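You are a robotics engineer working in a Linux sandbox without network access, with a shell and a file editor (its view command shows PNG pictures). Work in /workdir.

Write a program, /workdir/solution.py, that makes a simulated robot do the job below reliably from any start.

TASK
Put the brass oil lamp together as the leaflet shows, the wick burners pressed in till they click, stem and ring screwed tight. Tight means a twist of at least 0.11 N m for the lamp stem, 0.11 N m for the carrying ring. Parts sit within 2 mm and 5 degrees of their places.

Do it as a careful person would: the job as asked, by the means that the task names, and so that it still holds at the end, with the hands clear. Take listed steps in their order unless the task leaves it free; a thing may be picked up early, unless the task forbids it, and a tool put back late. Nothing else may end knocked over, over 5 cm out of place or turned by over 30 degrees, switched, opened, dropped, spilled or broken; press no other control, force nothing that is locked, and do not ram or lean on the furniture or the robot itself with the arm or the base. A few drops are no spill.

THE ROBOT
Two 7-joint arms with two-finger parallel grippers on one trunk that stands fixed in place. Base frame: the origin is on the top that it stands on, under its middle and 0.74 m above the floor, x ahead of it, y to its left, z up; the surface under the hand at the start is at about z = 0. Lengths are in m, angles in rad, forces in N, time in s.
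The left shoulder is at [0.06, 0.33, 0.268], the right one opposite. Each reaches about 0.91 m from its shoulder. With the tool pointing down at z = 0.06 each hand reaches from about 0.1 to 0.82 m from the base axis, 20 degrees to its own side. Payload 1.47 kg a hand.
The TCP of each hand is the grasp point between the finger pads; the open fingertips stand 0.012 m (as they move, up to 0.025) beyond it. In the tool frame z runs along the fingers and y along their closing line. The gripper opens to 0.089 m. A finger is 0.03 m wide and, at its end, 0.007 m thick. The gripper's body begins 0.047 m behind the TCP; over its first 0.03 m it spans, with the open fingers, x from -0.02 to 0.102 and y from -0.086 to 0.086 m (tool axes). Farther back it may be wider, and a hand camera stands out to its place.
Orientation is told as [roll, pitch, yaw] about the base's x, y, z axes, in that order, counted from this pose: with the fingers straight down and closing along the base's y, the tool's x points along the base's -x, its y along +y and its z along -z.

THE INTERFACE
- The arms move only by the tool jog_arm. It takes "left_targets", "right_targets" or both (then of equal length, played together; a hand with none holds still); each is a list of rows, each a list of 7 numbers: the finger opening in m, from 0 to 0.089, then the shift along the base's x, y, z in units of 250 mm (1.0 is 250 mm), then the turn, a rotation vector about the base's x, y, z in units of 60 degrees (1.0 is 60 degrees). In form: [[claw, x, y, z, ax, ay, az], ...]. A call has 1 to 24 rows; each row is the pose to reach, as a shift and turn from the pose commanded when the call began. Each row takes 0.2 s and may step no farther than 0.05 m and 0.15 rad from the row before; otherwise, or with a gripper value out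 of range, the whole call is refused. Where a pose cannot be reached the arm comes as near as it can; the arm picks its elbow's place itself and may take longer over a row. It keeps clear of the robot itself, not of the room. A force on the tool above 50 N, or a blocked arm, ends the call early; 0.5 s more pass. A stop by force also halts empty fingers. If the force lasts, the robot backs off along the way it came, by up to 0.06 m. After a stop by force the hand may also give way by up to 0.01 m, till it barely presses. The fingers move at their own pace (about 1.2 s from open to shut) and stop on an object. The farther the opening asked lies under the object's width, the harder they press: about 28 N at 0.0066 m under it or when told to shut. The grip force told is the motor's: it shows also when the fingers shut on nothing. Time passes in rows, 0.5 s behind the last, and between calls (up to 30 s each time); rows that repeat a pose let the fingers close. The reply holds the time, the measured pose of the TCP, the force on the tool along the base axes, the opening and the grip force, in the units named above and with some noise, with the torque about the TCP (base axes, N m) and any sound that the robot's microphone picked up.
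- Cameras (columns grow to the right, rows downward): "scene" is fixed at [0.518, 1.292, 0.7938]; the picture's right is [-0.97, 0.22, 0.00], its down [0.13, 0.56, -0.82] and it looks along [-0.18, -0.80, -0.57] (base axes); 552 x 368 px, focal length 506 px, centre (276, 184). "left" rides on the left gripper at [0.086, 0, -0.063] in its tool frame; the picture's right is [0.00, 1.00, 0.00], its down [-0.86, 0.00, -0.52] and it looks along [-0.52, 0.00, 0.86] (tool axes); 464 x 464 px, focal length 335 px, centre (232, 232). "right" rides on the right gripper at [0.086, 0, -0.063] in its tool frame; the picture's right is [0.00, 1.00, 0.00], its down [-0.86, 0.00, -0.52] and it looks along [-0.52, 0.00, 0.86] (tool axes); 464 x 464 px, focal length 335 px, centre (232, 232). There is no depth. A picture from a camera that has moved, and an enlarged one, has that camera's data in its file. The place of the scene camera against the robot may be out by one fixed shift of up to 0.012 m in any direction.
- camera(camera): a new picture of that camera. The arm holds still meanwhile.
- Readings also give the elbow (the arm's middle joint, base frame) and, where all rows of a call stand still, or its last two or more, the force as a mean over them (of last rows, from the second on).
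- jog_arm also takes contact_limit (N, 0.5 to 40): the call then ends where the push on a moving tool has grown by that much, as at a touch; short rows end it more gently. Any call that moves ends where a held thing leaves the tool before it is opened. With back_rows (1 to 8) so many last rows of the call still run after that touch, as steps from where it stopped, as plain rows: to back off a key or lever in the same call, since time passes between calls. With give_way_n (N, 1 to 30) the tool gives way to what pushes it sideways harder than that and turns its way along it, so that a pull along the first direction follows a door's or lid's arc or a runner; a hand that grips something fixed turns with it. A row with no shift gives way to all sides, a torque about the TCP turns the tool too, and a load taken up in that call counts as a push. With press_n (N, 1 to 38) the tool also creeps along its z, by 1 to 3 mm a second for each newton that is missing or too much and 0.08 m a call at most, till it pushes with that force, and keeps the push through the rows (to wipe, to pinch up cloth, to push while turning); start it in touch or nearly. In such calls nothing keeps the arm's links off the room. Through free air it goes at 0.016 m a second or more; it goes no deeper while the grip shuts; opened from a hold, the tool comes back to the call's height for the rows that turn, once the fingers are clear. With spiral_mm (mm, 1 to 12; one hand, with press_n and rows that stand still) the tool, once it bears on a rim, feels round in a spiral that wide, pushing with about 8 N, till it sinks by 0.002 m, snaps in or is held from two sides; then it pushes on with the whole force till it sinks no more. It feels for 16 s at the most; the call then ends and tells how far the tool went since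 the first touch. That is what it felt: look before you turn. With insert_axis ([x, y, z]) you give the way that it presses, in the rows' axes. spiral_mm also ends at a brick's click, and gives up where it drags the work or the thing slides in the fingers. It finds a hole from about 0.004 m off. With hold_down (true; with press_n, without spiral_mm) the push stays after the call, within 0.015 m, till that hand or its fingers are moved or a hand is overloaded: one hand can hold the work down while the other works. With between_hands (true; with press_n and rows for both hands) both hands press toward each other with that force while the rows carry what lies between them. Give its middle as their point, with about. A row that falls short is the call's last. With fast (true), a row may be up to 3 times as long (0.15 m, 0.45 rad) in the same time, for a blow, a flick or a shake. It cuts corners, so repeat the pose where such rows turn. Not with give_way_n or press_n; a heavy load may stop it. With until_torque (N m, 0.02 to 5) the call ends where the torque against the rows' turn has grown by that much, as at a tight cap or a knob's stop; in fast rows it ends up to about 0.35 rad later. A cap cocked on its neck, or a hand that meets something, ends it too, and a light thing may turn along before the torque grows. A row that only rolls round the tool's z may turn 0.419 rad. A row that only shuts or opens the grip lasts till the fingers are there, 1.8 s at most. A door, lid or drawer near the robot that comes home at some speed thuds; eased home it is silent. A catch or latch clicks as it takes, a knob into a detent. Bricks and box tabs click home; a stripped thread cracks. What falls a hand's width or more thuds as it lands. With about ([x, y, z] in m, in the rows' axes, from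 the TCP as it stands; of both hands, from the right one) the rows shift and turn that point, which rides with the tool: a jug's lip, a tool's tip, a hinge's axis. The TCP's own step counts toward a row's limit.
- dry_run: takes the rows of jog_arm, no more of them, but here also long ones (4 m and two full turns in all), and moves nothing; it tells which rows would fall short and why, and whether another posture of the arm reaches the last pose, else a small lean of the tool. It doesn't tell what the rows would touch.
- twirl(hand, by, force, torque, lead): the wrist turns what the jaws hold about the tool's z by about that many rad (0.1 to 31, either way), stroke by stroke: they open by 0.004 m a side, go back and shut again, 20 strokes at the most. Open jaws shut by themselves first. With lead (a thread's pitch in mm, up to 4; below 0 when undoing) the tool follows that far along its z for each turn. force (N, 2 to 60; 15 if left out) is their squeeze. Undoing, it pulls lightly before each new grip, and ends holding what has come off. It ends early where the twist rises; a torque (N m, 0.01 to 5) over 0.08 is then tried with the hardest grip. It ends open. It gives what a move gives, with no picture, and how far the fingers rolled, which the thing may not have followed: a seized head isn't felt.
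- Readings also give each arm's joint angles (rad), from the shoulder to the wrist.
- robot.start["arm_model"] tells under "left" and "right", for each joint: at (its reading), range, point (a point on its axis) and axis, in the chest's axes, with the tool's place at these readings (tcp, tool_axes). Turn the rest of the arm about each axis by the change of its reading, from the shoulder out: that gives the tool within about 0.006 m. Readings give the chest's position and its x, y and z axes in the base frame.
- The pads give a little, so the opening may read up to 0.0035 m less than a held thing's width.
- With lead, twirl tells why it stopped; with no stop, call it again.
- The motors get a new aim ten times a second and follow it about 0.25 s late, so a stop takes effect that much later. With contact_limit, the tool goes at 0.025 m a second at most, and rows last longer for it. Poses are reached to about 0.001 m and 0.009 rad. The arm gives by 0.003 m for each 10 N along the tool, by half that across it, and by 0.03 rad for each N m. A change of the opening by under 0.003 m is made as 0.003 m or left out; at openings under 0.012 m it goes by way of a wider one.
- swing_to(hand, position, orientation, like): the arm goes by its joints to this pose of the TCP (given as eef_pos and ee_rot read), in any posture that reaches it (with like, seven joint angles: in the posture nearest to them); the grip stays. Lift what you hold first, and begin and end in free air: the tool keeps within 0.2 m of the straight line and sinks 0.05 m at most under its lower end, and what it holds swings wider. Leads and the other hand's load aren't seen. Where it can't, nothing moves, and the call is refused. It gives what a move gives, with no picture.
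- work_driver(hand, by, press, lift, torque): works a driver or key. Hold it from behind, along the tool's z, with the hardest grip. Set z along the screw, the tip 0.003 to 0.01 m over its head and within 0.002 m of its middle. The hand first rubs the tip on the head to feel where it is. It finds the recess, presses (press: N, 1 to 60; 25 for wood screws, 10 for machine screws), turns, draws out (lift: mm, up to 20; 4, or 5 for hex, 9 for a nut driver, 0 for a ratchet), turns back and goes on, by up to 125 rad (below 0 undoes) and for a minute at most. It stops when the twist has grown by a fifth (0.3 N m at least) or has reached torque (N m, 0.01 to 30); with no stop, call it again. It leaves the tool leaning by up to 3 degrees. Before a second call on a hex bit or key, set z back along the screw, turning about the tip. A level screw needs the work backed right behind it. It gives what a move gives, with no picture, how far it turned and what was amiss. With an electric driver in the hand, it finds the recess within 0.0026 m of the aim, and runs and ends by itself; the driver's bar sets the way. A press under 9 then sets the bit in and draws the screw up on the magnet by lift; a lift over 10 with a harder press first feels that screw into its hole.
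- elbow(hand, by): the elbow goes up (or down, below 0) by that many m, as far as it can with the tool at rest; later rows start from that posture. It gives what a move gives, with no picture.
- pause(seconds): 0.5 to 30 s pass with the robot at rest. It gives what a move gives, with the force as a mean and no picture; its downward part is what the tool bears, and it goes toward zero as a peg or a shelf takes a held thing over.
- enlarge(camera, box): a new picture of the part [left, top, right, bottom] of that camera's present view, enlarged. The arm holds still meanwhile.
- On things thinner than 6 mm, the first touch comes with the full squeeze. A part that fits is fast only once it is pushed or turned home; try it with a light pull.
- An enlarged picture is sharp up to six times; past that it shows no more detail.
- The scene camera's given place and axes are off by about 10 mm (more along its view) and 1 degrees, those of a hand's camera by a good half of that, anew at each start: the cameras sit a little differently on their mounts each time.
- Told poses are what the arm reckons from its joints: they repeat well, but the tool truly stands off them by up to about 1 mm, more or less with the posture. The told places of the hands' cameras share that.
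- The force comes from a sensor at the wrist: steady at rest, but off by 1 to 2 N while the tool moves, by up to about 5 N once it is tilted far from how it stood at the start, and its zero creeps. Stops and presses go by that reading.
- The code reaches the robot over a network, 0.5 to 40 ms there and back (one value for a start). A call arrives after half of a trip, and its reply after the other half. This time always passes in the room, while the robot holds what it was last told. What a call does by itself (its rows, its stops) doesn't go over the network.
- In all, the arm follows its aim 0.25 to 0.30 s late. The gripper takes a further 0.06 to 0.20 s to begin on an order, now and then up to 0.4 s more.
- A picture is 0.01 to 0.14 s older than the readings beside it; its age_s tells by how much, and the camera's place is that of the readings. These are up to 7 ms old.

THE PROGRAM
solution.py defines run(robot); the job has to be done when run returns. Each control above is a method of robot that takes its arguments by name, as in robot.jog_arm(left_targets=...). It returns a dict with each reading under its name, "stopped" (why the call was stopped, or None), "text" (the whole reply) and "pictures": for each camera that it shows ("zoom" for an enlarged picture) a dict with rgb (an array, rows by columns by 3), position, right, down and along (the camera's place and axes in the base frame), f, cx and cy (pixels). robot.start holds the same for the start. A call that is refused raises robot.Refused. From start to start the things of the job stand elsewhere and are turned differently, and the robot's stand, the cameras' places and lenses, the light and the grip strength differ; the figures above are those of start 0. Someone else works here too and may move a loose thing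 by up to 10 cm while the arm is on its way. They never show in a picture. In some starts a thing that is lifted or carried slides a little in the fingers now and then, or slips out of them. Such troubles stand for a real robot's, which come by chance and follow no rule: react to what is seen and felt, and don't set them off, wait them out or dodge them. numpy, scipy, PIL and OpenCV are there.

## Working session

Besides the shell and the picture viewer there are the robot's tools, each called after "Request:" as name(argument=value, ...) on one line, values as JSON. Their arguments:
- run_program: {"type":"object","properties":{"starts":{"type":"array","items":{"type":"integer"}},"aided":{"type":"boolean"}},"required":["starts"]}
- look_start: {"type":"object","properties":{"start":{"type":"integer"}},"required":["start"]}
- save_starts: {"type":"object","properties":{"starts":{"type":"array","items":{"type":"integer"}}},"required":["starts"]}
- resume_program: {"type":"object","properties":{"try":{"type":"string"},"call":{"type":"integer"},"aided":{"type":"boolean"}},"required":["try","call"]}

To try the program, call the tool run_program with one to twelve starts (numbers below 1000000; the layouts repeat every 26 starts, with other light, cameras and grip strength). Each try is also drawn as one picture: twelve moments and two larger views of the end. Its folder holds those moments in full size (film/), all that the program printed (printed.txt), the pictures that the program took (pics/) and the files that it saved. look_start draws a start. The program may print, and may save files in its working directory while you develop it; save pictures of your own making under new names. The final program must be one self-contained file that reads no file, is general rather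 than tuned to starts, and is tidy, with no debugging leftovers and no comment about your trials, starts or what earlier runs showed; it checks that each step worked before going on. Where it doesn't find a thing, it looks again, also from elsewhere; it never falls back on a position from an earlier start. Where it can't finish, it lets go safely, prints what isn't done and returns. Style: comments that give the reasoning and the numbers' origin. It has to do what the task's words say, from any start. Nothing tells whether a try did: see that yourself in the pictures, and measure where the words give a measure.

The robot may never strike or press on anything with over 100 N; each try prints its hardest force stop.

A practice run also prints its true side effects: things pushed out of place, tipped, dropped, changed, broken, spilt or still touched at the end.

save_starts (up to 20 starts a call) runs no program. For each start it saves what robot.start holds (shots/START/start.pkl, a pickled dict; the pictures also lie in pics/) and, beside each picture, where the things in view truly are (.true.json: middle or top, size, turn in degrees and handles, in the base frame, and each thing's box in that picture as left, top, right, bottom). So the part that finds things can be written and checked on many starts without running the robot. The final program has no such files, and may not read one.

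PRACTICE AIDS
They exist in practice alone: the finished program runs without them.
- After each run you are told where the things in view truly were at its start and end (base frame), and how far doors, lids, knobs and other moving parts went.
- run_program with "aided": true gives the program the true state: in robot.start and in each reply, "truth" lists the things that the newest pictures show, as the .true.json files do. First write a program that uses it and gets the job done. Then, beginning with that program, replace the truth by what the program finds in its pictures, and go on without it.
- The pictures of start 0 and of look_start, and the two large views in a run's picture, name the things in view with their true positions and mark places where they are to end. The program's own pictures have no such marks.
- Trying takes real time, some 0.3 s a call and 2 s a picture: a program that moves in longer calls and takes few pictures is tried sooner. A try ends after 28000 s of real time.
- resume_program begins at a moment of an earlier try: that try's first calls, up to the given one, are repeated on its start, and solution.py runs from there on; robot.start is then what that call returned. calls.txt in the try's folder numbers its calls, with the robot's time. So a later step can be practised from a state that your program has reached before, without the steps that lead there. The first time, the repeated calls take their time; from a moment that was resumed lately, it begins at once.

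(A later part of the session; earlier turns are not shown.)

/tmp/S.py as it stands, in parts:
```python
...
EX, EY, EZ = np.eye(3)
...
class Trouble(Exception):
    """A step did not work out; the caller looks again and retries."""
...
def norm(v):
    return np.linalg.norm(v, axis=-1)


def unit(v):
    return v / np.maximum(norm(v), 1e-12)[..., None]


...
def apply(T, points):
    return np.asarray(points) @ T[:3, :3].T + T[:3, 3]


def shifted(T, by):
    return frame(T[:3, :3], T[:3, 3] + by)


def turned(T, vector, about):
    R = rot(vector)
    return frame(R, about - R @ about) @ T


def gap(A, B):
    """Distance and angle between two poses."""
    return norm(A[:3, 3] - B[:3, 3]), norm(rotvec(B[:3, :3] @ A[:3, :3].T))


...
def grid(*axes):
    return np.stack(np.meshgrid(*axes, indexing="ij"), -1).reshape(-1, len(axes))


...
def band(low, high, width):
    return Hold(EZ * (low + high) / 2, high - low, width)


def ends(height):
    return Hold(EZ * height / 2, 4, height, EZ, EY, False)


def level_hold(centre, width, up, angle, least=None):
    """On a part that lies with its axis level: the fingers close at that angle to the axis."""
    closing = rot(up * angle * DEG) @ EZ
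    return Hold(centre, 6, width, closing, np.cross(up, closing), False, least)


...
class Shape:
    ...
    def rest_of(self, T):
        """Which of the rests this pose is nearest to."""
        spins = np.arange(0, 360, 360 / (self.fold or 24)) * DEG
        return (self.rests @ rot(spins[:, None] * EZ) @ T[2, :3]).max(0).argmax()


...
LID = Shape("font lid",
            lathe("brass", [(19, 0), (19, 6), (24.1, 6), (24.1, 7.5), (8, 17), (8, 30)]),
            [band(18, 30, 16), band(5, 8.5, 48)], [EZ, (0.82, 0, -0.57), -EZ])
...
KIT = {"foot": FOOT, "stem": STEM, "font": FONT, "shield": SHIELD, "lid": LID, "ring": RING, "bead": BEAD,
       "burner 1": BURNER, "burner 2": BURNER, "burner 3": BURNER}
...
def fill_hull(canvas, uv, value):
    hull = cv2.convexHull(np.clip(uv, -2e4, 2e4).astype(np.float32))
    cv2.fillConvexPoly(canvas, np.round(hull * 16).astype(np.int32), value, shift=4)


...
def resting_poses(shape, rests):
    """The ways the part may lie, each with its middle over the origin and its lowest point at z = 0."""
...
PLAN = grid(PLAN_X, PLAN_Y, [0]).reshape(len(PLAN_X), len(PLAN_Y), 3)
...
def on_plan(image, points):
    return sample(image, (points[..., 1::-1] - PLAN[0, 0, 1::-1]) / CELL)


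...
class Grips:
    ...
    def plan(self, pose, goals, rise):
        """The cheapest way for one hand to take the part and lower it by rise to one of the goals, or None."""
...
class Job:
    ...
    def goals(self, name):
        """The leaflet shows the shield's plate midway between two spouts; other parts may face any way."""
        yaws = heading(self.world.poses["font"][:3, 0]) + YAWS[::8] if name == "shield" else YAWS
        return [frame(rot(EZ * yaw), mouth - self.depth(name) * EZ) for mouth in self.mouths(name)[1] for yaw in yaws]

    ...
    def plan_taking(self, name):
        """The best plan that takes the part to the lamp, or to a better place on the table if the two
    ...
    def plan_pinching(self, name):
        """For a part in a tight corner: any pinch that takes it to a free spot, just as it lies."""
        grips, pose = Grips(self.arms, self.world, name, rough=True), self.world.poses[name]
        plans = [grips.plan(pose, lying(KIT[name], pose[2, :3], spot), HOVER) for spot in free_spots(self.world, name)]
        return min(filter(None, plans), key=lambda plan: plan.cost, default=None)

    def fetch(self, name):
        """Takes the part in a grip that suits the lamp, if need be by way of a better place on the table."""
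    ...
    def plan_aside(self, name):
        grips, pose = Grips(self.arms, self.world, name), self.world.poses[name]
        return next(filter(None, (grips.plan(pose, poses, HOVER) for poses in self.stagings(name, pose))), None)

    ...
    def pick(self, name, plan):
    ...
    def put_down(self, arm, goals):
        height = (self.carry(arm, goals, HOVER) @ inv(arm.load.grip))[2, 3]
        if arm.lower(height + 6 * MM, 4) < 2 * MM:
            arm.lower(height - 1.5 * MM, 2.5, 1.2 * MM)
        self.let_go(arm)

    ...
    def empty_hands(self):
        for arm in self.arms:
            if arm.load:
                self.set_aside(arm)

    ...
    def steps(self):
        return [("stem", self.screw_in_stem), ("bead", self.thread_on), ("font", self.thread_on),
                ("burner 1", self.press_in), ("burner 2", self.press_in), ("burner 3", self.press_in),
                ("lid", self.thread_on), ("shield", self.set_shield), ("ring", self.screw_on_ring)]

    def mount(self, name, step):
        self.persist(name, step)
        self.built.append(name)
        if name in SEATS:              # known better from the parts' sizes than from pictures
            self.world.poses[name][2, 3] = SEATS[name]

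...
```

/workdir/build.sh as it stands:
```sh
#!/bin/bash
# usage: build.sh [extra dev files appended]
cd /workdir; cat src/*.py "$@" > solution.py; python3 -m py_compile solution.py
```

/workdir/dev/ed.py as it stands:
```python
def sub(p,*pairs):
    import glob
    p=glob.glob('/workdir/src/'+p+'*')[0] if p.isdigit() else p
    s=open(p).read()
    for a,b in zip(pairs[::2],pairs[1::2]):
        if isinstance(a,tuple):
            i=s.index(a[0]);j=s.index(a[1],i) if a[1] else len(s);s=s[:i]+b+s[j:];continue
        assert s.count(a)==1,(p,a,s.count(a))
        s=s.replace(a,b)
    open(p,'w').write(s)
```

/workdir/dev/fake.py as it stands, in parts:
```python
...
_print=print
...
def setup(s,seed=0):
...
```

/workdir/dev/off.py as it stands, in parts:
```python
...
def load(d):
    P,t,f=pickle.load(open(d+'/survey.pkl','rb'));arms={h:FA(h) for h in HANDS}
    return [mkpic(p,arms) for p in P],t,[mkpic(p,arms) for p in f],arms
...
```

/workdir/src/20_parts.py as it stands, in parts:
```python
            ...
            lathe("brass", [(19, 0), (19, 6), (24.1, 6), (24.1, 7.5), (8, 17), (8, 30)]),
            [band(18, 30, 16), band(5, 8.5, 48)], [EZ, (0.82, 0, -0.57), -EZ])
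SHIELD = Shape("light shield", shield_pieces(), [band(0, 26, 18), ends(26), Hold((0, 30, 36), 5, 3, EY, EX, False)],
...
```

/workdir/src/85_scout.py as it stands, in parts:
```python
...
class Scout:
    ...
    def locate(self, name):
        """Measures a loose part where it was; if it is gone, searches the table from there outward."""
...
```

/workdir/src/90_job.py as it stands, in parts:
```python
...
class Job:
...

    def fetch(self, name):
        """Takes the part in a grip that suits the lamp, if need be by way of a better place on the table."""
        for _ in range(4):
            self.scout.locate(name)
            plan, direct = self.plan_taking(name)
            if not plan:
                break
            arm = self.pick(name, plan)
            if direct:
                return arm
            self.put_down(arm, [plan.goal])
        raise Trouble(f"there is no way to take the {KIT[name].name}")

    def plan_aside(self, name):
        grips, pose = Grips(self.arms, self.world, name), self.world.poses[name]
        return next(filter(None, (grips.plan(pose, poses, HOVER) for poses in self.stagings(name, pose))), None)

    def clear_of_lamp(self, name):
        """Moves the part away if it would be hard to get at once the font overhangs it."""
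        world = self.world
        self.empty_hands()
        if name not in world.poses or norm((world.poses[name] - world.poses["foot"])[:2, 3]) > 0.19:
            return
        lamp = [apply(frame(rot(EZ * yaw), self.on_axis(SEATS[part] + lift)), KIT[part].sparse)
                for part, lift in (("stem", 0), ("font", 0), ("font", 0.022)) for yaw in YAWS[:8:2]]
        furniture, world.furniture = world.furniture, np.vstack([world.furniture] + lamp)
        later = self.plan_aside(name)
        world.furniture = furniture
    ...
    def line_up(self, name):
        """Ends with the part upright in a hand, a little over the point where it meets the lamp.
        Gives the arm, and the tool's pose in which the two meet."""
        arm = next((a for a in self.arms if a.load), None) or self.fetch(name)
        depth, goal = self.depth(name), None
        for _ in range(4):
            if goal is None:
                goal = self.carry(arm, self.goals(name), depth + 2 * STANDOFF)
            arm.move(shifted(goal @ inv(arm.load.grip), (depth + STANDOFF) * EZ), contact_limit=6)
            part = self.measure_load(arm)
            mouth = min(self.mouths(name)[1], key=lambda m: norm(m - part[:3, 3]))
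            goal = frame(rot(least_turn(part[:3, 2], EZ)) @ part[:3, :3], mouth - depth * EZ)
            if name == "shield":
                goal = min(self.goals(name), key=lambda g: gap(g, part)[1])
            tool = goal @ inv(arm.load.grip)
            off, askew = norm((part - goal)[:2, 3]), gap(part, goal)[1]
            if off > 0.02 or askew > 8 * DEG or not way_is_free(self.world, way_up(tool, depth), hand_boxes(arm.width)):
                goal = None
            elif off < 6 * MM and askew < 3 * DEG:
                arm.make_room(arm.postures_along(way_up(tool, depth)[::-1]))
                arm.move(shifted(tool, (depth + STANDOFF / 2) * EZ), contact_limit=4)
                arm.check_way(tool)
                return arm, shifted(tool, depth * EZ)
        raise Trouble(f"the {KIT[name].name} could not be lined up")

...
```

```bash
cd /workdir && cat > dev/drops.py <<'E'
# drops.py N seed: part dropped near its way to the lamp, pushed out of obstacles; is there a plan?
exec(open('/workdir/dev/fake.py').read().split("if __name__")[0])
ORDER=['stem','bead','font','burner 1','burner 2','burner 3','lid','shield','ring']
def scene(seed):
    rng=np.random.default_rng(seed);s=rng.integers(26);job=setup(s);w=job.world
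    r=np.zeros_like(w.top);fill_hull(r,cv2.boxPoints(cv2.minAreaRect(np.argwhere(w.top)[:,::-1].astype('f4'))),1);w.top=np.maximum(w.top,r*(PLAN@w.wall[0]<w.wall[1]-.3)*(np.min([norm(PLAN-m) for m in w.bases+[0]],0)>.06)).astype('u1')
    for name in ORDER:
        sh=KIT[name];home=apply(w.poses[name],sh.middle)*(1,1,0)
        others=np.vstack([w.furniture]+[apply(T,KIT[n].cloud) for n,T in w.poses.items() if n!=name]);others=cKDTree(others[others[:,2]<.07]*(1,1,.02))
        up=sh.rests[1 if name=='stem' else rng.integers(len(sh.rests)) if rng.random()<.6 else 0]
        R=turned(next(resting_poses(sh,[up])),EZ*rng.random()*7,np.zeros(3))
        aim=home+(w.poses['foot'][:3,3]-home)*max(0,rng.uniform(-.6,.8))+np.r_[rng.normal(0,.06,2),0]
        G=grid(*[np.arange(-.16,.16,.002)]*2,[0]);G=G[np.argsort(norm(G))];P=apply(R,sh.sparse)*(1,1,.02)
        for k,g in enumerate(G[::1]):
            if others.query(P[::5]+aim+g,distance_upper_bound=.003)[0].min()>.0025 and others.query(P+aim+g,distance_upper_bound=.003)[0].min()>.0025 and on_plan(w.top,P+aim+g).mean()>.7: break
        w.poses[name]=shifted(R,aim+g)
        yield job,name,s,k>0
        w.poses[name]=job.goals(name)[rng.integers(3)];job.built.append(name)
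if __name__=='__main__':
  for seed in map(int,sys.argv[1:]):
    out=[]
    for job,name,s,touch in scene(seed):
        sh=KIT[name];plan,direct=job.plan_taking(name);m=apply(job.world.poses[name],sh.middle)
        o=f"{plan.cost:.1f}{'d' if direct else 'p' if plan.hold in sh.pinches else 's'}" if plan else 'NONE'
        out.append(o+'*'*touch+(f"({name} rest{sh.rest_of(job.world.poses[name])} {m[0]:.3f},{m[1]:.3f} foot{norm((m-job.world.poses['foot'][:3,3])[:2])*1e3:.0f})" if not plan else ''))
    _print(seed,f'L{s}',*out,flush=True)
E
export OMP_NUM_THREADS=1 OPENBLAS_NUM_THREADS=1; ./build.sh; seq 0 15 | timeout 570 xargs -P2 -n2 python3 -W ignore dev/drops.py
```

```text
2 L21 2.7d 1.3d 1.9s* 1.4s* 5.9d* 3.6d 1.5d 1.6s* 4.2d*
0 L22 2.6d* 1.3d* 1.6s 3.1d 3.1d 3.4s 1.3d 1.5s* 1.6s*
1 L12 2.8d* 1.4d* 1.8s* 3.1d 3.3d 3.5d 1.7d 3.5d 3.1d
3 L21 2.7s* 3.5d* 1.9d* 3.2d 3.3d* 1.8p 2.5s 1.3d 3.3d*
4 L18 1.9d* 1.6d 1.5s* 3.2d 3.2d 3.4d NONE*(lid rest1 0.343,0.358 foot83) 1.3d 5.3s*
6 L11 4.7d* 2.1d 1.5d* 2.1s* 2.4s* 3.8d NONE*(lid rest1 0.278,0.273 foot82) 1.7d* 2.7d*
7 L24 1.7d 1.3d 1.0d* 3.2d 1.9p* 3.2d 1.7d 1.3d 4.3d*
5 L17 2.6d* 1.8d 1.1d 2.0s 1.7p* 4.0s 3.7s* 3.7d* 6.6s*
8 L18 1.8d 1.8d* 1.1d* 4.3d 3.1s 2.8s 1.4d* 2.2d* 3.1d
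10 L20 1.8d* 1.3d 2.3d* 3.7d 3.1d 1.6s 1.1d 3.6d 2.6d
9 L10 2.5d* 1.3d 1.0d* 3.1d 4.6d 3.6s 1.3d 1.5d 2.8s
12 L15 1.7d 4.4d 1.0d* 3.0s 3.6s 2.4s* 1.6d 3.5d 2.4d
11 L3 1.7d* 1.3d 1.0d* 3.1d* 3.2d* 1.2s 1.2d 1.4s 5.6p*
14 L3 2.6d* 1.3d 1.2d 3.1d 3.5d 4.7d 1.2d* 1.5d* 1.1s
13 L23 2.2d* 1.3d 1.2d* 2.3s* 2.9s* 3.8s 2.3s 2.2d* 2.5d*
15 L24 2.5d* 2.1d 1.2d* 2.5s 3.9p* 3.2d 2.4s 1.2d* 2.5d
```

```bash
cd /workdir && cat > /tmp/c.py <<'E'
exec(open('/workdir/dev/drops.py').read().split("\nif __name__")[0])
for seed in (4,6):
    for job,name,s,touch in scene(seed):
        if name=='lid':
            T=job.world.poses[name];_print(T[:3,2],unit(T[:3,3]-job.world.poses['foot'][:3,3]))
            for label,p in dict(ends=[ends(30)],skirt=[band(0,6,38)],askew=[level_hold(EZ*z,w,unit(np.array([.82,0,-.57])),a,16) for z,w in((12,50),) for a in range(-75,90,15)]).items():
                LID.pinches=p;pl=job.plan_pinching(name);_print(seed,label,pl and pl.cost)
            _print([ (n,np.round(norm(P[:3,3]-T[:3,3]),3)) for n,P in job.world.poses.items() if n not in job.built])
E
export OMP_NUM_THREADS=1 OPENBLAS_NUM_THREADS=1; python3 -W ignore /tmp/c.py & seq 16 27 | timeout 560 xargs -P1 -n4 python3 -W ignore dev/drops.py | grep -o "L[0-9]*\|NONE[^)]*)" | tr '\n' ' '; wait
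```

```text
[-0.8  -0.18 -0.57] [0.89 0.39 0.25]
4 ends None
4 skirt 5.363285945987379
4 askew None
[('shield', np.float64(0.156)), ('lid', np.float64(0.0)), ('ring', np.float64(0.333))]
[ 0.29 -0.77 -0.57] [-0.83  0.49  0.26]
6 ends None
6 skirt 5.544047194467955
6 askew None
[('shield', np.float64(0.285)), ('lid', np.float64(0.0)), ('ring', np.float64(0.128))]
L14 NONE*(burner 1 rest0 0.122,-0.053 foot391) L19 L23 L15 L23 L7 L20 L0 L9 L13 L22 L0 
```

```bash
cd /workdir && cat > /tmp/e.py <<'E'
exec(open('dev/ed.py').read())
sub('20','''[EZ, (0.82, 0, -0.57), -EZ])''','''[EZ, (0.82, 0, -0.57), -EZ], pinches=[band(0, 6, 38)])''')
sub('90',('    def fetch(self, name):','    def plan_aside'),'''    def fetch(self, name):
        """Takes the part in a grip that suits the lamp, if need be by way of a better place on the table."""
        self.empty_hands()
        for _ in range(4):
            self.scout.locate(name)
            plan, direct = self.plan_taking(name)
            if plan and direct:
                return self.pick(name, plan)
            if plan:
                self.put_down(self.pick(name, plan), [plan.goal])
            elif not self.move_neighbour(name):
                break
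        raise Trouble(f"there is no way to take the {KIT[name].name}")

    def move_neighbour(self, name):
        """Makes room by taking away the nearest loose part; tells whether there was one to take."""
        away = {n: gap(T, self.world.poses[name])[0] for n, T in self.world.poses.items() if n not in self.built + [name]}
        other = min(away, key=away.get, default=None)
        if away.get(other, np.inf) > 0.12:
            return False
        self.scout.locate(other)
        plan = self.plan_aside(other)
        if plan:
            self.put_down(self.pick(other, plan), [plan.goal])
        return bool(plan)

''','arm = next((a for a in self.arms if a.load), None) or self.fetch(name)','arm = next((a for a in self.arms if a.load and a.load.name == name), None) or self.fetch(name)')
E
python3 /tmp/e.py; ./build.sh && python3 dev/undef.py; cat > /tmp/c.py <<'E'
exec(open('/workdir/dev/drops.py').read().split("\nif __name__")[0])
V=True
for seed,nm in ((16,'burner 1'),(4,'lid')):
    for job,name,s,touch in scene(seed):
        if name==nm:
            _print([ (n,round(norm(P[:3,3]-job.world.poses[nm][:3,3]),3)) for n,P in job.world.poses.items() if n not in job.built])
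            try: job.mount(name,dict(job.steps())[name]);_print('ok')
            except Trouble as e:_print(e)
            break
E
export OMP_NUM_THREADS=1 OPENBLAS_NUM_THREADS=1; python3 -W ignore /tmp/c.py
```

```text
unused globals {'CUP_TOP', 'run', 'CUP_RADIUS'}
unused methods []
unused attrs set()
[('shield', np.float64(0.788)), ('lid', np.float64(0.607)), ('ring', np.float64(0.26)), ('burner 1', np.float64(0.0)), ('burner 2', np.float64(0.312)), ('burner 3', np.float64(0.153))]
    !! burner 1: there is no way to take the wick burner
    !! burner 1: there is no way to take the wick burner
    !! burner 1: there is no way to take the wick burner
there is no way to take the wick burner
[('shield', np.float64(0.156)), ('lid', np.float64(0.0)), ('ring', np.float64(0.333))]
    lid STAGE c5.2 l w38 p55>55 r0
    lid STAGE c2.9 l w48 p-20>65 r0
    lid c1.5 l w16 p10>-30 r-0
ok
```

```bash
cd /workdir && export OMP_NUM_THREADS=1 OPENBLAS_NUM_THREADS=1 && ./build.sh && python3 dev/undef.py; wc solution.py; cat all.sh; ls runs | tail -15
```

```text
unused globals {'CUP_TOP', 'run', 'CUP_RADIUS'}
unused methods []
unused attrs set()
  2595  16920 132349 solution.py
#!/bin/bash
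# all.sh ARGS...: fake runs on two cores
cd /workdir; export OMP_NUM_THREADS=1 OPENBLAS_NUM_THREADS=1
printf '%s\n' "$@" | xargs -P2 -n2 python3 -W ignore dev/fake.py
042_start133
042_start137
042_start140
042_start145
042_start149
043_start157
043_start159
043_start161
043_start163
043_start164
043_start165
043_start166
043_start169
043_start173
043_start175
```

```bash
cd /workdir && time ./all.sh 0 1 4 12 16 25 2>&1 | tail -30
```

```text
0 ok 56s sw162 [1813, 1, 8] burner 2 STAGE c2.3 r w33 p-0>-0 r0; ring STAGE c3.7 l w16 p62>62 r0
4 ok 58s sw145 [1113, 0, 7] burner 2 c4.6 l w14 p-0>-90 r0; burner 3 STAGE c1.4 r w14 p-7>-8 r0; ring STAGE c3.9 r w16 p1>5 r-30
12 ok 49s sw199 [3072, 1, 3] burner 3 STAGE c7.3 r w33 p52>52 r0
1 ok 82s sw215 [6187, 6, 0] burner 1 STAGE c3.0 r w14 p-23>-23 r0; burner 2 STAGE c2.7 l w33 p-0>-0 r0; burner 3 c6.1 l w14 p53>-38 r0
16 ok 80s sw159 [9248, 13, 2] !! burner 2: there is no place to look from; burner 3 c6.9 r w14 p0>-90 r0; ring STAGE c5.8 r w11 p-33>-33 r3
25 ok 46s sw165 [2331, 2, 7] burner 1 STAGE c3.5 r w33 p-23>-23 r0; look8@ring
real	3m54.148s
user	5m56.734s
sys	0m13.184s
```

```bash
cd /workdir && ./build.sh dev/log.py dev/full.py && python3 -c "import ast;ast.parse(open('solution.py').read())" && for s in 156 158 160 162 167 168 170 171 172 174 178 181; do echo -n "$s:$((s%26)) "; done; cat dev/full.py
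```

```text
156:0 158:2 160:4 162:6 167:11 168:12 170:14 171:15 172:16 174:18 178:22 181:25 _mount=Job.persist;_CK=[0]
def _lmount(self,name,step,*a):
    if _CK[0]!=_N[0]: _CK[0]=_N[0];checkpoint(self,'before '+step.__name__+' '+name)
    _mount(self,name,step,*a)
Job.persist=_lmount
_fh=Job.free_hands
def _lfh(self):
    _fh(self);checkpoint(self,'freed')
Job.free_hands=_lfh
run=guarded(run)
```

Request:
run_program(starts=[156,158,160,162,167,168,170,171,172,174,178,181])

```text
start 156: the program ran to its end; ended at 1247 s after 795 calls; force stops 0; side effects: none; picture: runs/044_start156/film.png
truly, at the start (base frame, m): lamp foot middle [0.357, 0.227, 0.026], turned -168.0 degrees; glazed bead middle [0.336, 0.41, 0.016], turned -163.0 degrees; oil font middle [0.274, -0.008, 0.023], turned -44.0 degrees; font lid middle [0.602, 0.316, 0.015], turned 62.0 degrees; light shield middle [0.311, 0.548, 0.02], turned 49.0 degrees; lamp stem middle [0.562, 0.407, 0.113], turned -135.0 degrees; wick burner middle [0.174, 0.233, 0.007], turned 62.0 degrees; wick burner middle [0.111, 0.183, 0.007], turned -103.0 degrees; wick burner middle [0.047, 0.116, 0.007], turned -46.0 degrees; carrying ring middle [0.178, 0.291, 0.006], turned -25.0 degrees; leaflet middle [0.597, 0.074, 0.133], turned -129.0 degrees
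truly, at the end (base frame, m): lamp foot middle [0.357, 0.227, 0.026], turned -168.0 degrees; glazed bead middle [0.357, 0.227, 0.102], turned -141.0 degrees; oil font middle [0.367, 0.236, 0.143], turned 132.0 degrees; font lid middle [0.357, 0.226, 0.177], turned 45.0 degrees; light shield middle [0.348, 0.219, 0.216], turned 131.0 degrees; lamp stem middle [0.357, 0.227, 0.143], turned -143.0 degrees; wick burner middle [0.305, 0.244, 0.162], turned 149.0 degrees; wick burner middle [0.398, 0.264, 0.162], turned 32.0 degrees; wick burner middle [0.369, 0.173, 0.162], turned -170.0 degrees; carrying ring middle [0.357, 0.227, 0.265], turned -134.0 degrees; leaflet middle [0.597, 0.074, 0.133], turned -129.0 degrees
The lamp is assembled.

start 158: the program ran to its end; ended at 1175 s after 773 calls; force stops 0; side effects: none; picture: runs/044_start158/film.png
truly, at the start (base frame, m): lamp foot middle [0.282, -0.065, 0.026], turned -83.0 degrees; glazed bead middle [0.281, 0.096, 0.026], turned -109.0 degrees; oil font middle [0.425, -0.359, 0.025], turned 90.0 degrees; font lid middle [0.296, 0.293, 0.015], turned 102.0 degrees; light shield middle [0.117, 0.156, 0.02], turned 67.0 degrees; lamp stem middle [0.31, 0.185, 0.113], turned -90.0 degrees; wick burner middle [0.444, -0.109, 0.007], turned 64.0 degrees; wick burner middle [0.156, -0.105, 0.007], turned 84.0 degrees; carrying ring middle [0.318, -0.328, 0.022], turned 115.0 degrees; leaflet middle [0.617, -0.172, 0.133], turned -90.0 degrees
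truly, at the end (base frame, m): lamp foot middle [0.283, -0.065, 0.026], turned -85.0 degrees; glazed bead middle [0.283, -0.065, 0.102], turned 115.0 degrees; oil font middle [0.297, -0.062, 0.143], turned 100.0 degrees; font lid middle [0.283, -0.065, 0.177], turned 50.0 degrees; light shield middle [0.29, -0.074, 0.216], turned -140.0 degrees; lamp stem middle [0.283, -0.065, 0.143], turned -117.0 degrees; wick burner middle [0.248, -0.022, 0.162], turned 95.0 degrees; wick burner middle [0.264, -0.116, 0.162], turned -58.0 degrees; wick burner middle [0.338, -0.055, 0.162], turned 32.0 degrees; carrying ring middle [0.283, -0.065, 0.265], turned 44.0 degrees
font: the oil font is no longer where it was
The lamp is assembled.

start 160: the program ran to its end; ended at 1173 s after 774 calls; force stops 0; side effects: none; picture: runs/044_start160/film.png
truly, at the start (base frame, m): lamp foot middle [0.267, 0.295, 0.026], turned 178.0 degrees; glazed bead middle [0.408, 0.179, 0.016], turned 69.0 degrees; oil font middle [0.233, 0.05, 0.041], turned -178.0 degrees; font lid middle [0.432, 0.387, 0.025], turned 135.0 degrees; light shield middle [0.456, 0.58, 0.02], turned -26.0 degrees; lamp stem middle [0.562, 0.407, 0.113], turned -135.0 degrees; wick burner middle [0.158, 0.223, 0.007], turned -42.0 degrees; carrying ring middle [0.143, 0.139, 0.013], turned 139.0 degrees; leaflet middle [0.566, 0.023, 0.133], turned -139.0 degrees
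truly, at the end (base frame, m): lamp foot middle [0.268, 0.296, 0.026], turned 176.0 degrees; glazed bead middle [0.268, 0.296, 0.102], turned 122.0 degrees; oil font middle [0.257, 0.304, 0.143], turned -126.0 degrees; font lid middle [0.268, 0.296, 0.177], turned 142.0 degrees; light shield middle [0.257, 0.291, 0.216], turned 112.0 degrees; lamp stem middle [0.268, 0.296, 0.143], turned -180.0 degrees; wick burner middle [0.224, 0.328, 0.162], turned 52.0 degrees; wick burner middle [0.262, 0.241, 0.162], turned -100.0 degrees; wick burner middle [0.319, 0.317, 0.162], turned -81.0 degrees; carrying ring middle [0.268, 0.296, 0.265], turned -141.0 degrees
bead: the glazed bead is no longer where it was
The lamp is assembled.

start 162: the program ran to its end; ended at 1062 s after 695 calls; force stops 0; side effects: none; picture: runs/044_start162/film.png
truly, at the start (base frame, m): lamp foot middle [0.242, 0.317, 0.026], turned -120.0 degrees; glazed bead middle [0.485, 0.179, 0.016], turned 31.0 degrees; oil font middle [0.293, -0.007, 0.025], turned 32.0 degrees; font lid middle [0.282, 0.448, 0.015], turned -41.0 degrees; light shield middle [0.667, 0.389, 0.02], turned 75.0 degrees; lamp stem middle [0.562, 0.407, 0.113], turned -135.0 degrees; wick burner middle [0.402, 0.229, 0.007], turned -85.0 degrees; wick burner middle [0.149, -0.161, 0.007], turned -42.0 degrees; carrying ring middle [0.244, 0.084, 0.022], turned 64.0 degrees; leaflet middle [0.59, 0.007, 0.133], turned -136.0 degrees
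truly, at the end (base frame, m): lamp foot middle [0.243, 0.318, 0.026], turned -123.0 degrees; glazed bead middle [0.243, 0.318, 0.102], turned -62.0 degrees; oil font middle [0.25, 0.306, 0.143], turned 26.0 degrees; font lid middle [0.243, 0.318, 0.177], turned -58.0 degrees; light shield middle [0.238, 0.328, 0.216], turned 26.0 degrees; lamp stem middle [0.243, 0.318, 0.143], turned 116.0 degrees; wick burner middle [0.268, 0.268, 0.162], turned -111.0 degrees; wick burner middle [0.275, 0.363, 0.162], turned 11.0 degrees; wick burner middle [0.189, 0.322, 0.162], turned -73.0 degrees; carrying ring middle [0.243, 0.318, 0.265], turned -158.0 degrees
The lamp is assembled.

start 167: the program ran to its end; ended at 1138 s after 753 calls; force stops 0; side effects: none; picture: runs/044_start167/film.png
truly, at the start (base frame, m): lamp foot middle [0.352, 0.239, 0.026], turned -65.0 degrees; glazed bead middle [0.243, 0.389, 0.016], turned 162.0 degrees; oil font middle [0.093, -0.102, 0.025], turned -56.0 degrees; font lid middle [0.458, 0.142, 0.015], turned 21.0 degrees; light shield middle [0.544, 0.259, 0.02], turned 140.0 degrees; lamp stem middle [0.562, 0.407, 0.113], turned -135.0 degrees; wick burner middle [0.349, 0.049, 0.007], turned -10.0 degrees; wick burner middle [0.386, 0.101, 0.007], turned 7.0 degrees; carrying ring middle [0.203, 0.217, 0.006], turned 119.0 degrees; leaflet middle [0.623, 0.066, 0.133], turned -142.0 degrees
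truly, at the end (base frame, m): lamp foot middle [0.352, 0.239, 0.026], turned -65.0 degrees; glazed bead middle [0.353, 0.239, 0.102], turned 128.0 degrees; oil font middle [0.356, 0.225, 0.143], turned 17.0 degrees; font lid middle [0.352, 0.238, 0.177], turned 68.0 degrees; light shield middle [0.349, 0.25, 0.216], turned 18.0 degrees; lamp stem middle [0.352, 0.239, 0.143], turned -139.0 degrees; wick burner middle [0.368, 0.186, 0.162], turned -151.0 degrees; wick burner middle [0.298, 0.251, 0.162], turned -107.0 degrees; wick burner middle [0.39, 0.278, 0.162], turned 90.0 degrees; carrying ring middle [0.352, 0.239, 0.265], turned -151.0 degrees
bead: the glazed bead jammed on the stem
The lamp is assembled.

start 168: the program ran to its end; ended at 1154 s after 765 calls; force stops 0; side effects: none; picture: runs/044_start168/film.png
truly, at the start (base frame, m): lamp foot middle [0.426, 0.176, 0.026], turned -25.0 degrees; glazed bead middle [0.443, 0.497, 0.016], turned -46.0 degrees; oil font middle [0.1, -0.108, 0.025], turned -50.0 degrees; font lid middle [0.291, 0.32, 0.015], turned 85.0 degrees; light shield middle [0.249, 0.421, 0.02], turned 109.0 degrees; lamp stem middle [0.562, 0.407, 0.113], turned -135.0 degrees; wick burner middle [0.27, 0.149, 0.007], turned 5.0 degrees; wick burner middle [0.072, 0.247, 0.007], turned 179.0 degrees; wick burner middle [0.356, 0.016, 0.007], turned 162.0 degrees; carrying ring middle [0.154, 0.086, 0.022], turned 27.0 degrees; leaflet middle [0.553, -0.006, 0.133], turned -135.0 degrees
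truly, at the end (base frame, m): lamp foot middle [0.426, 0.176, 0.026], turned -26.0 degrees; oil font middle [0.429, 0.189, 0.143], turned 164.0 degrees; font lid middle [0.426, 0.176, 0.177], turned 22.0 degrees; light shield middle [0.437, 0.179, 0.216], turned -75.0 degrees; lamp stem middle [0.426, 0.176, 0.143], turned -166.0 degrees; wick burner middle [0.44, 0.229, 0.162], turned 76.0 degrees; wick burner middle [0.464, 0.137, 0.162], turned -95.0 degrees; wick burner middle [0.372, 0.162, 0.162], turned -136.0 degrees; carrying ring middle [0.426, 0.176, 0.265], turned 177.0 degrees
font: the oil font jammed on the stem
The lamp is assembled.

start 170: the program ran to its end; ended at 1076 s after 702 calls; force stops 0; side effects: none; picture: runs/044_start170/film.png
truly, at the start (base frame, m): lamp foot middle [0.367, 0.252, 0.026], turned -143.0 degrees; glazed bead middle [0.504, 0.561, 0.016], turned -169.0 degrees; oil font middle [0.312, 0.025, 0.025], turned -47.0 degrees; font lid middle [0.43, 0.468, 0.015], turned 156.0 degrees; light shield middle [0.666, 0.531, 0.02], turned -96.0 degrees; lamp stem middle [0.562, 0.407, 0.113], turned -135.0 degrees; wick burner middle [0.237, 0.239, 0.007], turned -28.0 degrees; carrying ring middle [0.139, 0.192, 0.006], turned -62.0 degrees; leaflet middle [0.611, 0.013, 0.133], turned -135.0 degrees
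truly, at the end (base frame, m): lamp foot middle [0.368, 0.253, 0.026], turned -144.0 degrees; glazed bead middle [0.368, 0.253, 0.102], turned -35.0 degrees; oil font middle [0.369, 0.239, 0.143], turned 9.0 degrees; font lid middle [0.368, 0.252, 0.177], turned 111.0 degrees; light shield middle [0.359, 0.245, 0.216], turned 130.0 degrees; lamp stem middle [0.368, 0.253, 0.143], turned -128.0 degrees; wick burner middle [0.376, 0.198, 0.162], turned -173.0 degrees; wick burner middle [0.316, 0.272, 0.162], turned -157.0 degrees; wick burner middle [0.41, 0.287, 0.162], turned 77.0 degrees; carrying ring middle [0.368, 0.253, 0.265], turned -143.0 degrees
The lamp is assembled.

start 171: the program ran to its end; ended at 1155 s after 771 calls; force stops 0; side effects: none; picture: runs/044_start171/film.png
truly, at the start (base frame, m): lamp foot middle [0.283, 0.195, 0.026], turned -9.0 degrees; glazed bead middle [0.276, 0.379, 0.026], turned -96.0 degrees; oil font middle [0.348, 0.008, 0.041], turned -160.0 degrees; font lid middle [0.105, 0.184, 0.015], turned -25.0 degrees; light shield middle [0.496, 0.487, 0.02], turned -51.0 degrees; lamp stem middle [0.31, 0.485, 0.113], turned -90.0 degrees; wick burner middle [0.331, -0.248, 0.007], turned 48.0 degrees; wick burner middle [0.165, 0.039, 0.007], turned -150.0 degrees; wick burner middle [0.163, -0.116, 0.007], turned -104.0 degrees; carrying ring middle [0.413, -0.109, 0.006], turned 55.0 degrees; leaflet middle [0.577, 0.163, 0.133], turned -98.0 degrees
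truly, at the end (base frame, m): lamp foot middle [0.285, 0.197, 0.026], turned -13.0 degrees; glazed bead middle [0.285, 0.197, 0.102], turned -97.0 degrees; oil font middle [0.29, 0.21, 0.143], turned 158.0 degrees; font lid middle [0.285, 0.198, 0.177], turned -38.0 degrees; light shield middle [0.28, 0.187, 0.216], turned 158.0 degrees; lamp stem middle [0.285, 0.197, 0.143], turned -136.0 degrees; wick burner middle [0.319, 0.154, 0.162], turned -109.0 degrees; wick burner middle [0.305, 0.248, 0.162], turned 35.0 degrees; wick burner middle [0.23, 0.189, 0.162], turned -108.0 degrees; carrying ring middle [0.285, 0.197, 0.265], turned -121.0 degrees
shield: the light shield did not go in
The lamp is assembled.

start 172: the program ran to its end; ended at 1208 s after 774 calls; force stops 0; side effects: none; picture: runs/044_start172/film.png
truly, at the start (base frame, m): lamp foot middle [0.19, -0.176, 0.026], turned -141.0 degrees; glazed bead middle [0.181, 0.106, 0.016], turned 47.0 degrees; oil font middle [0.392, -0.408, 0.026], turned 9.0 degrees; font lid middle [0.16, -0.014, 0.015], turned 47.0 degrees; light shield middle [0.37, 0.141, 0.02], turned 94.0 degrees; lamp stem middle [0.31, 0.085, 0.113], turned -90.0 degrees; wick burner middle [0.352, -0.245, 0.007], turned 174.0 degrees; wick burner middle [0.188, -0.614, 0.007], turned 102.0 degrees; wick burner middle [0.416, -0.315, 0.007], turned 180.0 degrees; carrying ring middle [0.192, -0.397, 0.006], turned 175.0 degrees; leaflet middle [0.576, -0.196, 0.133], turned -91.0 degrees
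truly, at the end (base frame, m): lamp foot middle [0.194, -0.171, 0.026], turned -162.0 degrees; glazed bead middle [0.194, -0.171, 0.102], turned 45.0 degrees; oil font middle [0.184, -0.18, 0.143], turned -47.0 degrees; font lid middle [0.194, -0.17, 0.177], turned 68.0 degrees; light shield middle [0.197, -0.182, 0.216], turned -166.0 degrees; lamp stem middle [0.194, -0.171, 0.143], turned -161.0 degrees; wick burner middle [0.182, -0.117, 0.162], turned -116.0 degrees; wick burner middle [0.154, -0.208, 0.162], turned -31.0 degrees; wick burner middle [0.247, -0.186, 0.162], turned 70.0 degrees; carrying ring middle [0.194, -0.171, 0.265], turned -60.0 degrees
burner 1: the fingers closed to 5 mm on the wick burner
The lamp is assembled.

start 174: the program ran to its end; ended at 1233 s after 852 calls; force stops 0; side effects: none; picture: runs/044_start174/film.png
truly, at the start (base frame, m): lamp foot middle [0.269, 0.322, 0.026], turned -42.0 degrees; glazed bead middle [0.482, 0.29, 0.016], turned -164.0 degrees; oil font middle [0.261, -0.034, 0.025], turned -57.0 degrees; font lid middle [0.364, 0.389, 0.015], turned 25.0 degrees; light shield middle [0.409, 0.197, 0.02], turned 150.0 degrees; lamp stem middle [0.562, 0.407, 0.113], turned -135.0 degrees; wick burner middle [0.338, 0.247, 0.007], turned -105.0 degrees; wick burner middle [0.356, 0.105, 0.007], turned -46.0 degrees; wick burner middle [0.286, 0.179, 0.007], turned 147.0 degrees; carrying ring middle [0.113, 0.179, 0.006], turned 122.0 degrees; leaflet middle [0.644, 0.09, 0.133], turned -127.0 degrees
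truly, at the end (base frame, m): lamp foot middle [0.269, 0.322, 0.026], turned -42.0 degrees; glazed bead middle [0.27, 0.321, 0.102], turned -56.0 degrees; oil font middle [0.257, 0.327, 0.143], turned -111.0 degrees; font lid middle [0.27, 0.322, 0.177], turned 13.0 degrees; light shield middle [0.268, 0.333, 0.216], turned 8.0 degrees; lamp stem middle [0.269, 0.322, 0.143], turned -174.0 degrees; wick burner middle [0.219, 0.342, 0.162], turned -65.0 degrees; wick burner middle [0.313, 0.356, 0.162], turned -52.0 degrees; wick burner middle [0.278, 0.267, 0.162], turned -82.0 degrees; carrying ring middle [0.269, 0.322, 0.265], turned -142.0 degrees
burner 3: the fingers closed to 3 mm on the wick burner
lid: the font lid did not go in
The lamp is assembled.

start 178: the simulator could not run this start; take another

start 181: the program ran to its end; ended at 1212 s after 789 calls; force stops 0; side effects: none; picture: runs/044_start181/film.png
truly, at the start (base frame, m): lamp foot middle [0.468, 0.186, 0.026], turned 123.0 degrees; glazed bead middle [0.5, 0.414, 0.026], turned -54.0 degrees; oil font middle [0.301, 0.014, 0.025], turned -85.0 degrees; font lid middle [0.327, 0.301, 0.015], turned -143.0 degrees; light shield middle [0.389, 0.431, 0.02], turned -39.0 degrees; lamp stem middle [0.562, 0.407, 0.113], turned -135.0 degrees; wick burner middle [0.019, 0.136, 0.007], turned -89.0 degrees; wick burner middle [0.32, 0.17, 0.007], turned 18.0 degrees; carrying ring middle [0.13, -0.104, 0.006], turned 0.0 degrees; leaflet middle [0.556, -0.028, 0.133], turned -135.0 degrees
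truly, at the end (base frame, m): lamp foot middle [0.469, 0.186, 0.026], turned 123.0 degrees; oil font middle [0.456, 0.193, 0.143], turned -121.0 degrees; font lid middle [0.469, 0.186, 0.177], turned -165.0 degrees; light shield middle [0.458, 0.18, 0.216], turned 118.0 degrees; lamp stem middle [0.469, 0.186, 0.143], turned -167.0 degrees; wick burner middle [0.516, 0.212, 0.162], turned 108.0 degrees; wick burner middle [0.421, 0.214, 0.162], turned 175.0 degrees; wick burner middle [0.467, 0.131, 0.162], turned 120.0 degrees; carrying ring middle [0.468, 0.186, 0.265], turned 135.0 degrees
The lamp is assembled.
```

```bash
cd /workdir && cat ctx.sh lg.sh lr.sh; for r in 167 168 171 174 172; do echo "== $r"; grep -nE "CHECKPOINT|>>" runs/044_start$r/log.txt | cut -c1-160; done
```

```text
#!/bin/bash
# ctx.sh RUN PATTERN BEFORE [AFTER] [nth]
f=/workdir/runs/$1/log.txt; n=$(grep -n "$2" $f | sed -n "${5:-1}p" | cut -d: -f1)
sed -n "$((n-$3)),$((n+${4:-0}))p" $f | grep -v "enlarge\|pause" | sed -e 's/ jog_arm//; s/contact_limit/cl/; s/\[ \+/[/g; s/ \+/ /g; s/ \]/]/g; s/\[-\?0\. -\?0\. -\?0\.\]/0/g; s/\/[0-9]* \([lr]\) / \1 /; s/stopped in row \([0-9]*\) ([a-z]* hand): /STOP\1 /; s/:: first_good//; s/ M \[[^]]*\]//; s/; the comm.*//; s/REFUSED.*moved/REFUSED/' | cut -c1-150
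#!/bin/bash
# lg.sh RUN [from] [to]: compact log
cd /workdir; grep -v "swing_to\|enlarge\| camera$\|pause" runs/$1/log.txt | sed -e 's/ jog_arm//; s/contact_limit/cl/; s/\[ \+/[/g; s/ \+/ /g; s/ \]/]/g; s/\[-\?0\. -\?0\. -\?0\.\]/0/g; s/\/[0-9]* \([lr]\) / \1 /; s/stopped in row \([0-9]*\) ([a-z]* hand): the force on the tool changed.*/STOP\1/; s/:: first_good//' | cut -c1-210 | sed -n "${2:-1},${3:-\$}p"
#!/bin/bash
# lr.sh RUN FROMCALL TOCALL: full log between call numbers
cd /workdir; awk -v a=$2 -v b=$3 '/^#/{n=substr($1,2)+0} n>=a&&n<=b' runs/$1/log.txt | sed -e 's/ jog_arm//; s/contact_limit/cl/; s/\[ \+/[/g; s/ \+/ /g; s/ \]/]/g; s/\[-\?0\. -\?0\. -\?0\.\]/0/g; s/\/[0-9]* \([lr]\) / \1 /; s/stopped in row \([0-9]*\) ([a-z]* hand): /STOP\1 /; s/:: first_good//; s/ M \[[^]]*\]//; s/seconds=0.5//' | grep -v "${4:-XXXX}" | cut -c1-170
== 167
65:CHECKPOINT before clear_of_lamp font 64
224:CHECKPOINT before thread_on bead 201
267:>> bead: the glazed bead jammed on the stem
269:CHECKPOINT freed 239
297:CHECKPOINT before thread_on font 260
350:CHECKPOINT before press_in burner 1 303
425:CHECKPOINT before press_in burner 2 367
512:CHECKPOINT before press_in burner 3 438
599:CHECKPOINT before thread_on lid 511
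649:CHECKPOINT before set_shield shield 552
706:CHECKPOINT before screw_on_ring ring 597
851:CHECKPOINT before check_shield shield 730
871:>> The lamp is assembled.
872:CHECKPOINT freed 741
== 168
64:CHECKPOINT before clear_of_lamp font 63
208:CHECKPOINT before thread_on bead 189
254:CHECKPOINT before thread_on font 227
297:>> font: the oil font jammed on the stem
299:CHECKPOINT freed 267
331:CHECKPOINT before press_in burner 1 291
410:CHECKPOINT before press_in burner 2 359
496:CHECKPOINT before press_in burner 3 433
634:CHECKPOINT before thread_on lid 542
692:CHECKPOINT before set_shield shield 590
745:CHECKPOINT before screw_on_ring ring 631
875:CHECKPOINT before check_shield shield 750
892:>> The lamp is assembled.
893:CHECKPOINT freed 758
== 171
61:CHECKPOINT before clear_of_lamp font 60
203:CHECKPOINT before thread_on bead 186
253:CHECKPOINT before thread_on font 228
308:CHECKPOINT before press_in burner 1 273
392:CHECKPOINT before press_in burner 2 346
478:CHECKPOINT before press_in burner 3 421
556:CHECKPOINT before thread_on lid 488
622:CHECKPOINT before set_shield shield 542
691:>> shield: the light shield did not go in
693:CHECKPOINT freed 604
726:CHECKPOINT before screw_on_ring ring 627
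874:CHECKPOINT before check_shield shield 757
891:>> The lamp is assembled.
892:CHECKPOINT freed 765
== 174
62:CHECKPOINT before clear_of_lamp font 61
90:CHECKPOINT before clear_of_lamp burner 3 84
110:>> burner 3: the fingers closed to 3 mm on the wick burner
112:CHECKPOINT freed 102
149:CHECKPOINT before screw_in_stem stem 134
288:CHECKPOINT before thread_on bead 257
337:CHECKPOINT before thread_on font 298
390:CHECKPOINT before press_in burner 1 341
457:CHECKPOINT before press_in burner 2 397
532:CHECKPOINT before press_in burner 3 461
642:CHECKPOINT before thread_on lid 553
699:>> lid: the font lid did not go in
701:CHECKPOINT freed 607
739:CHECKPOINT before set_shield shield 635
801:CHECKPOINT before screw_on_ring ring 685
967:CHECKPOINT before check_shield shield 838
984:>> The lamp is assembled.
985:CHECKPOINT freed 846
== 172
65:CHECKPOINT before clear_of_lamp font 64
229:CHECKPOINT before thread_on bead 208
280:CHECKPOINT before thread_on font 251
338:CHECKPOINT before press_in burner 1 299
355:>> burner 1: the fingers closed to 5 mm on the wick burner
357:CHECKPOINT freed 315
441:CHECKPOINT before press_in burner 2 388
527:CHECKPOINT before press_in burner 3 462
599:CHECKPOINT before thread_on lid 523
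652:CHECKPOINT before set_shield shield 568
705:CHECKPOINT before screw_on_ring ring 609
878:CHECKPOINT before check_shield shield 760
897:>> The lamp is assembled.
898:CHECKPOINT freed 770
```

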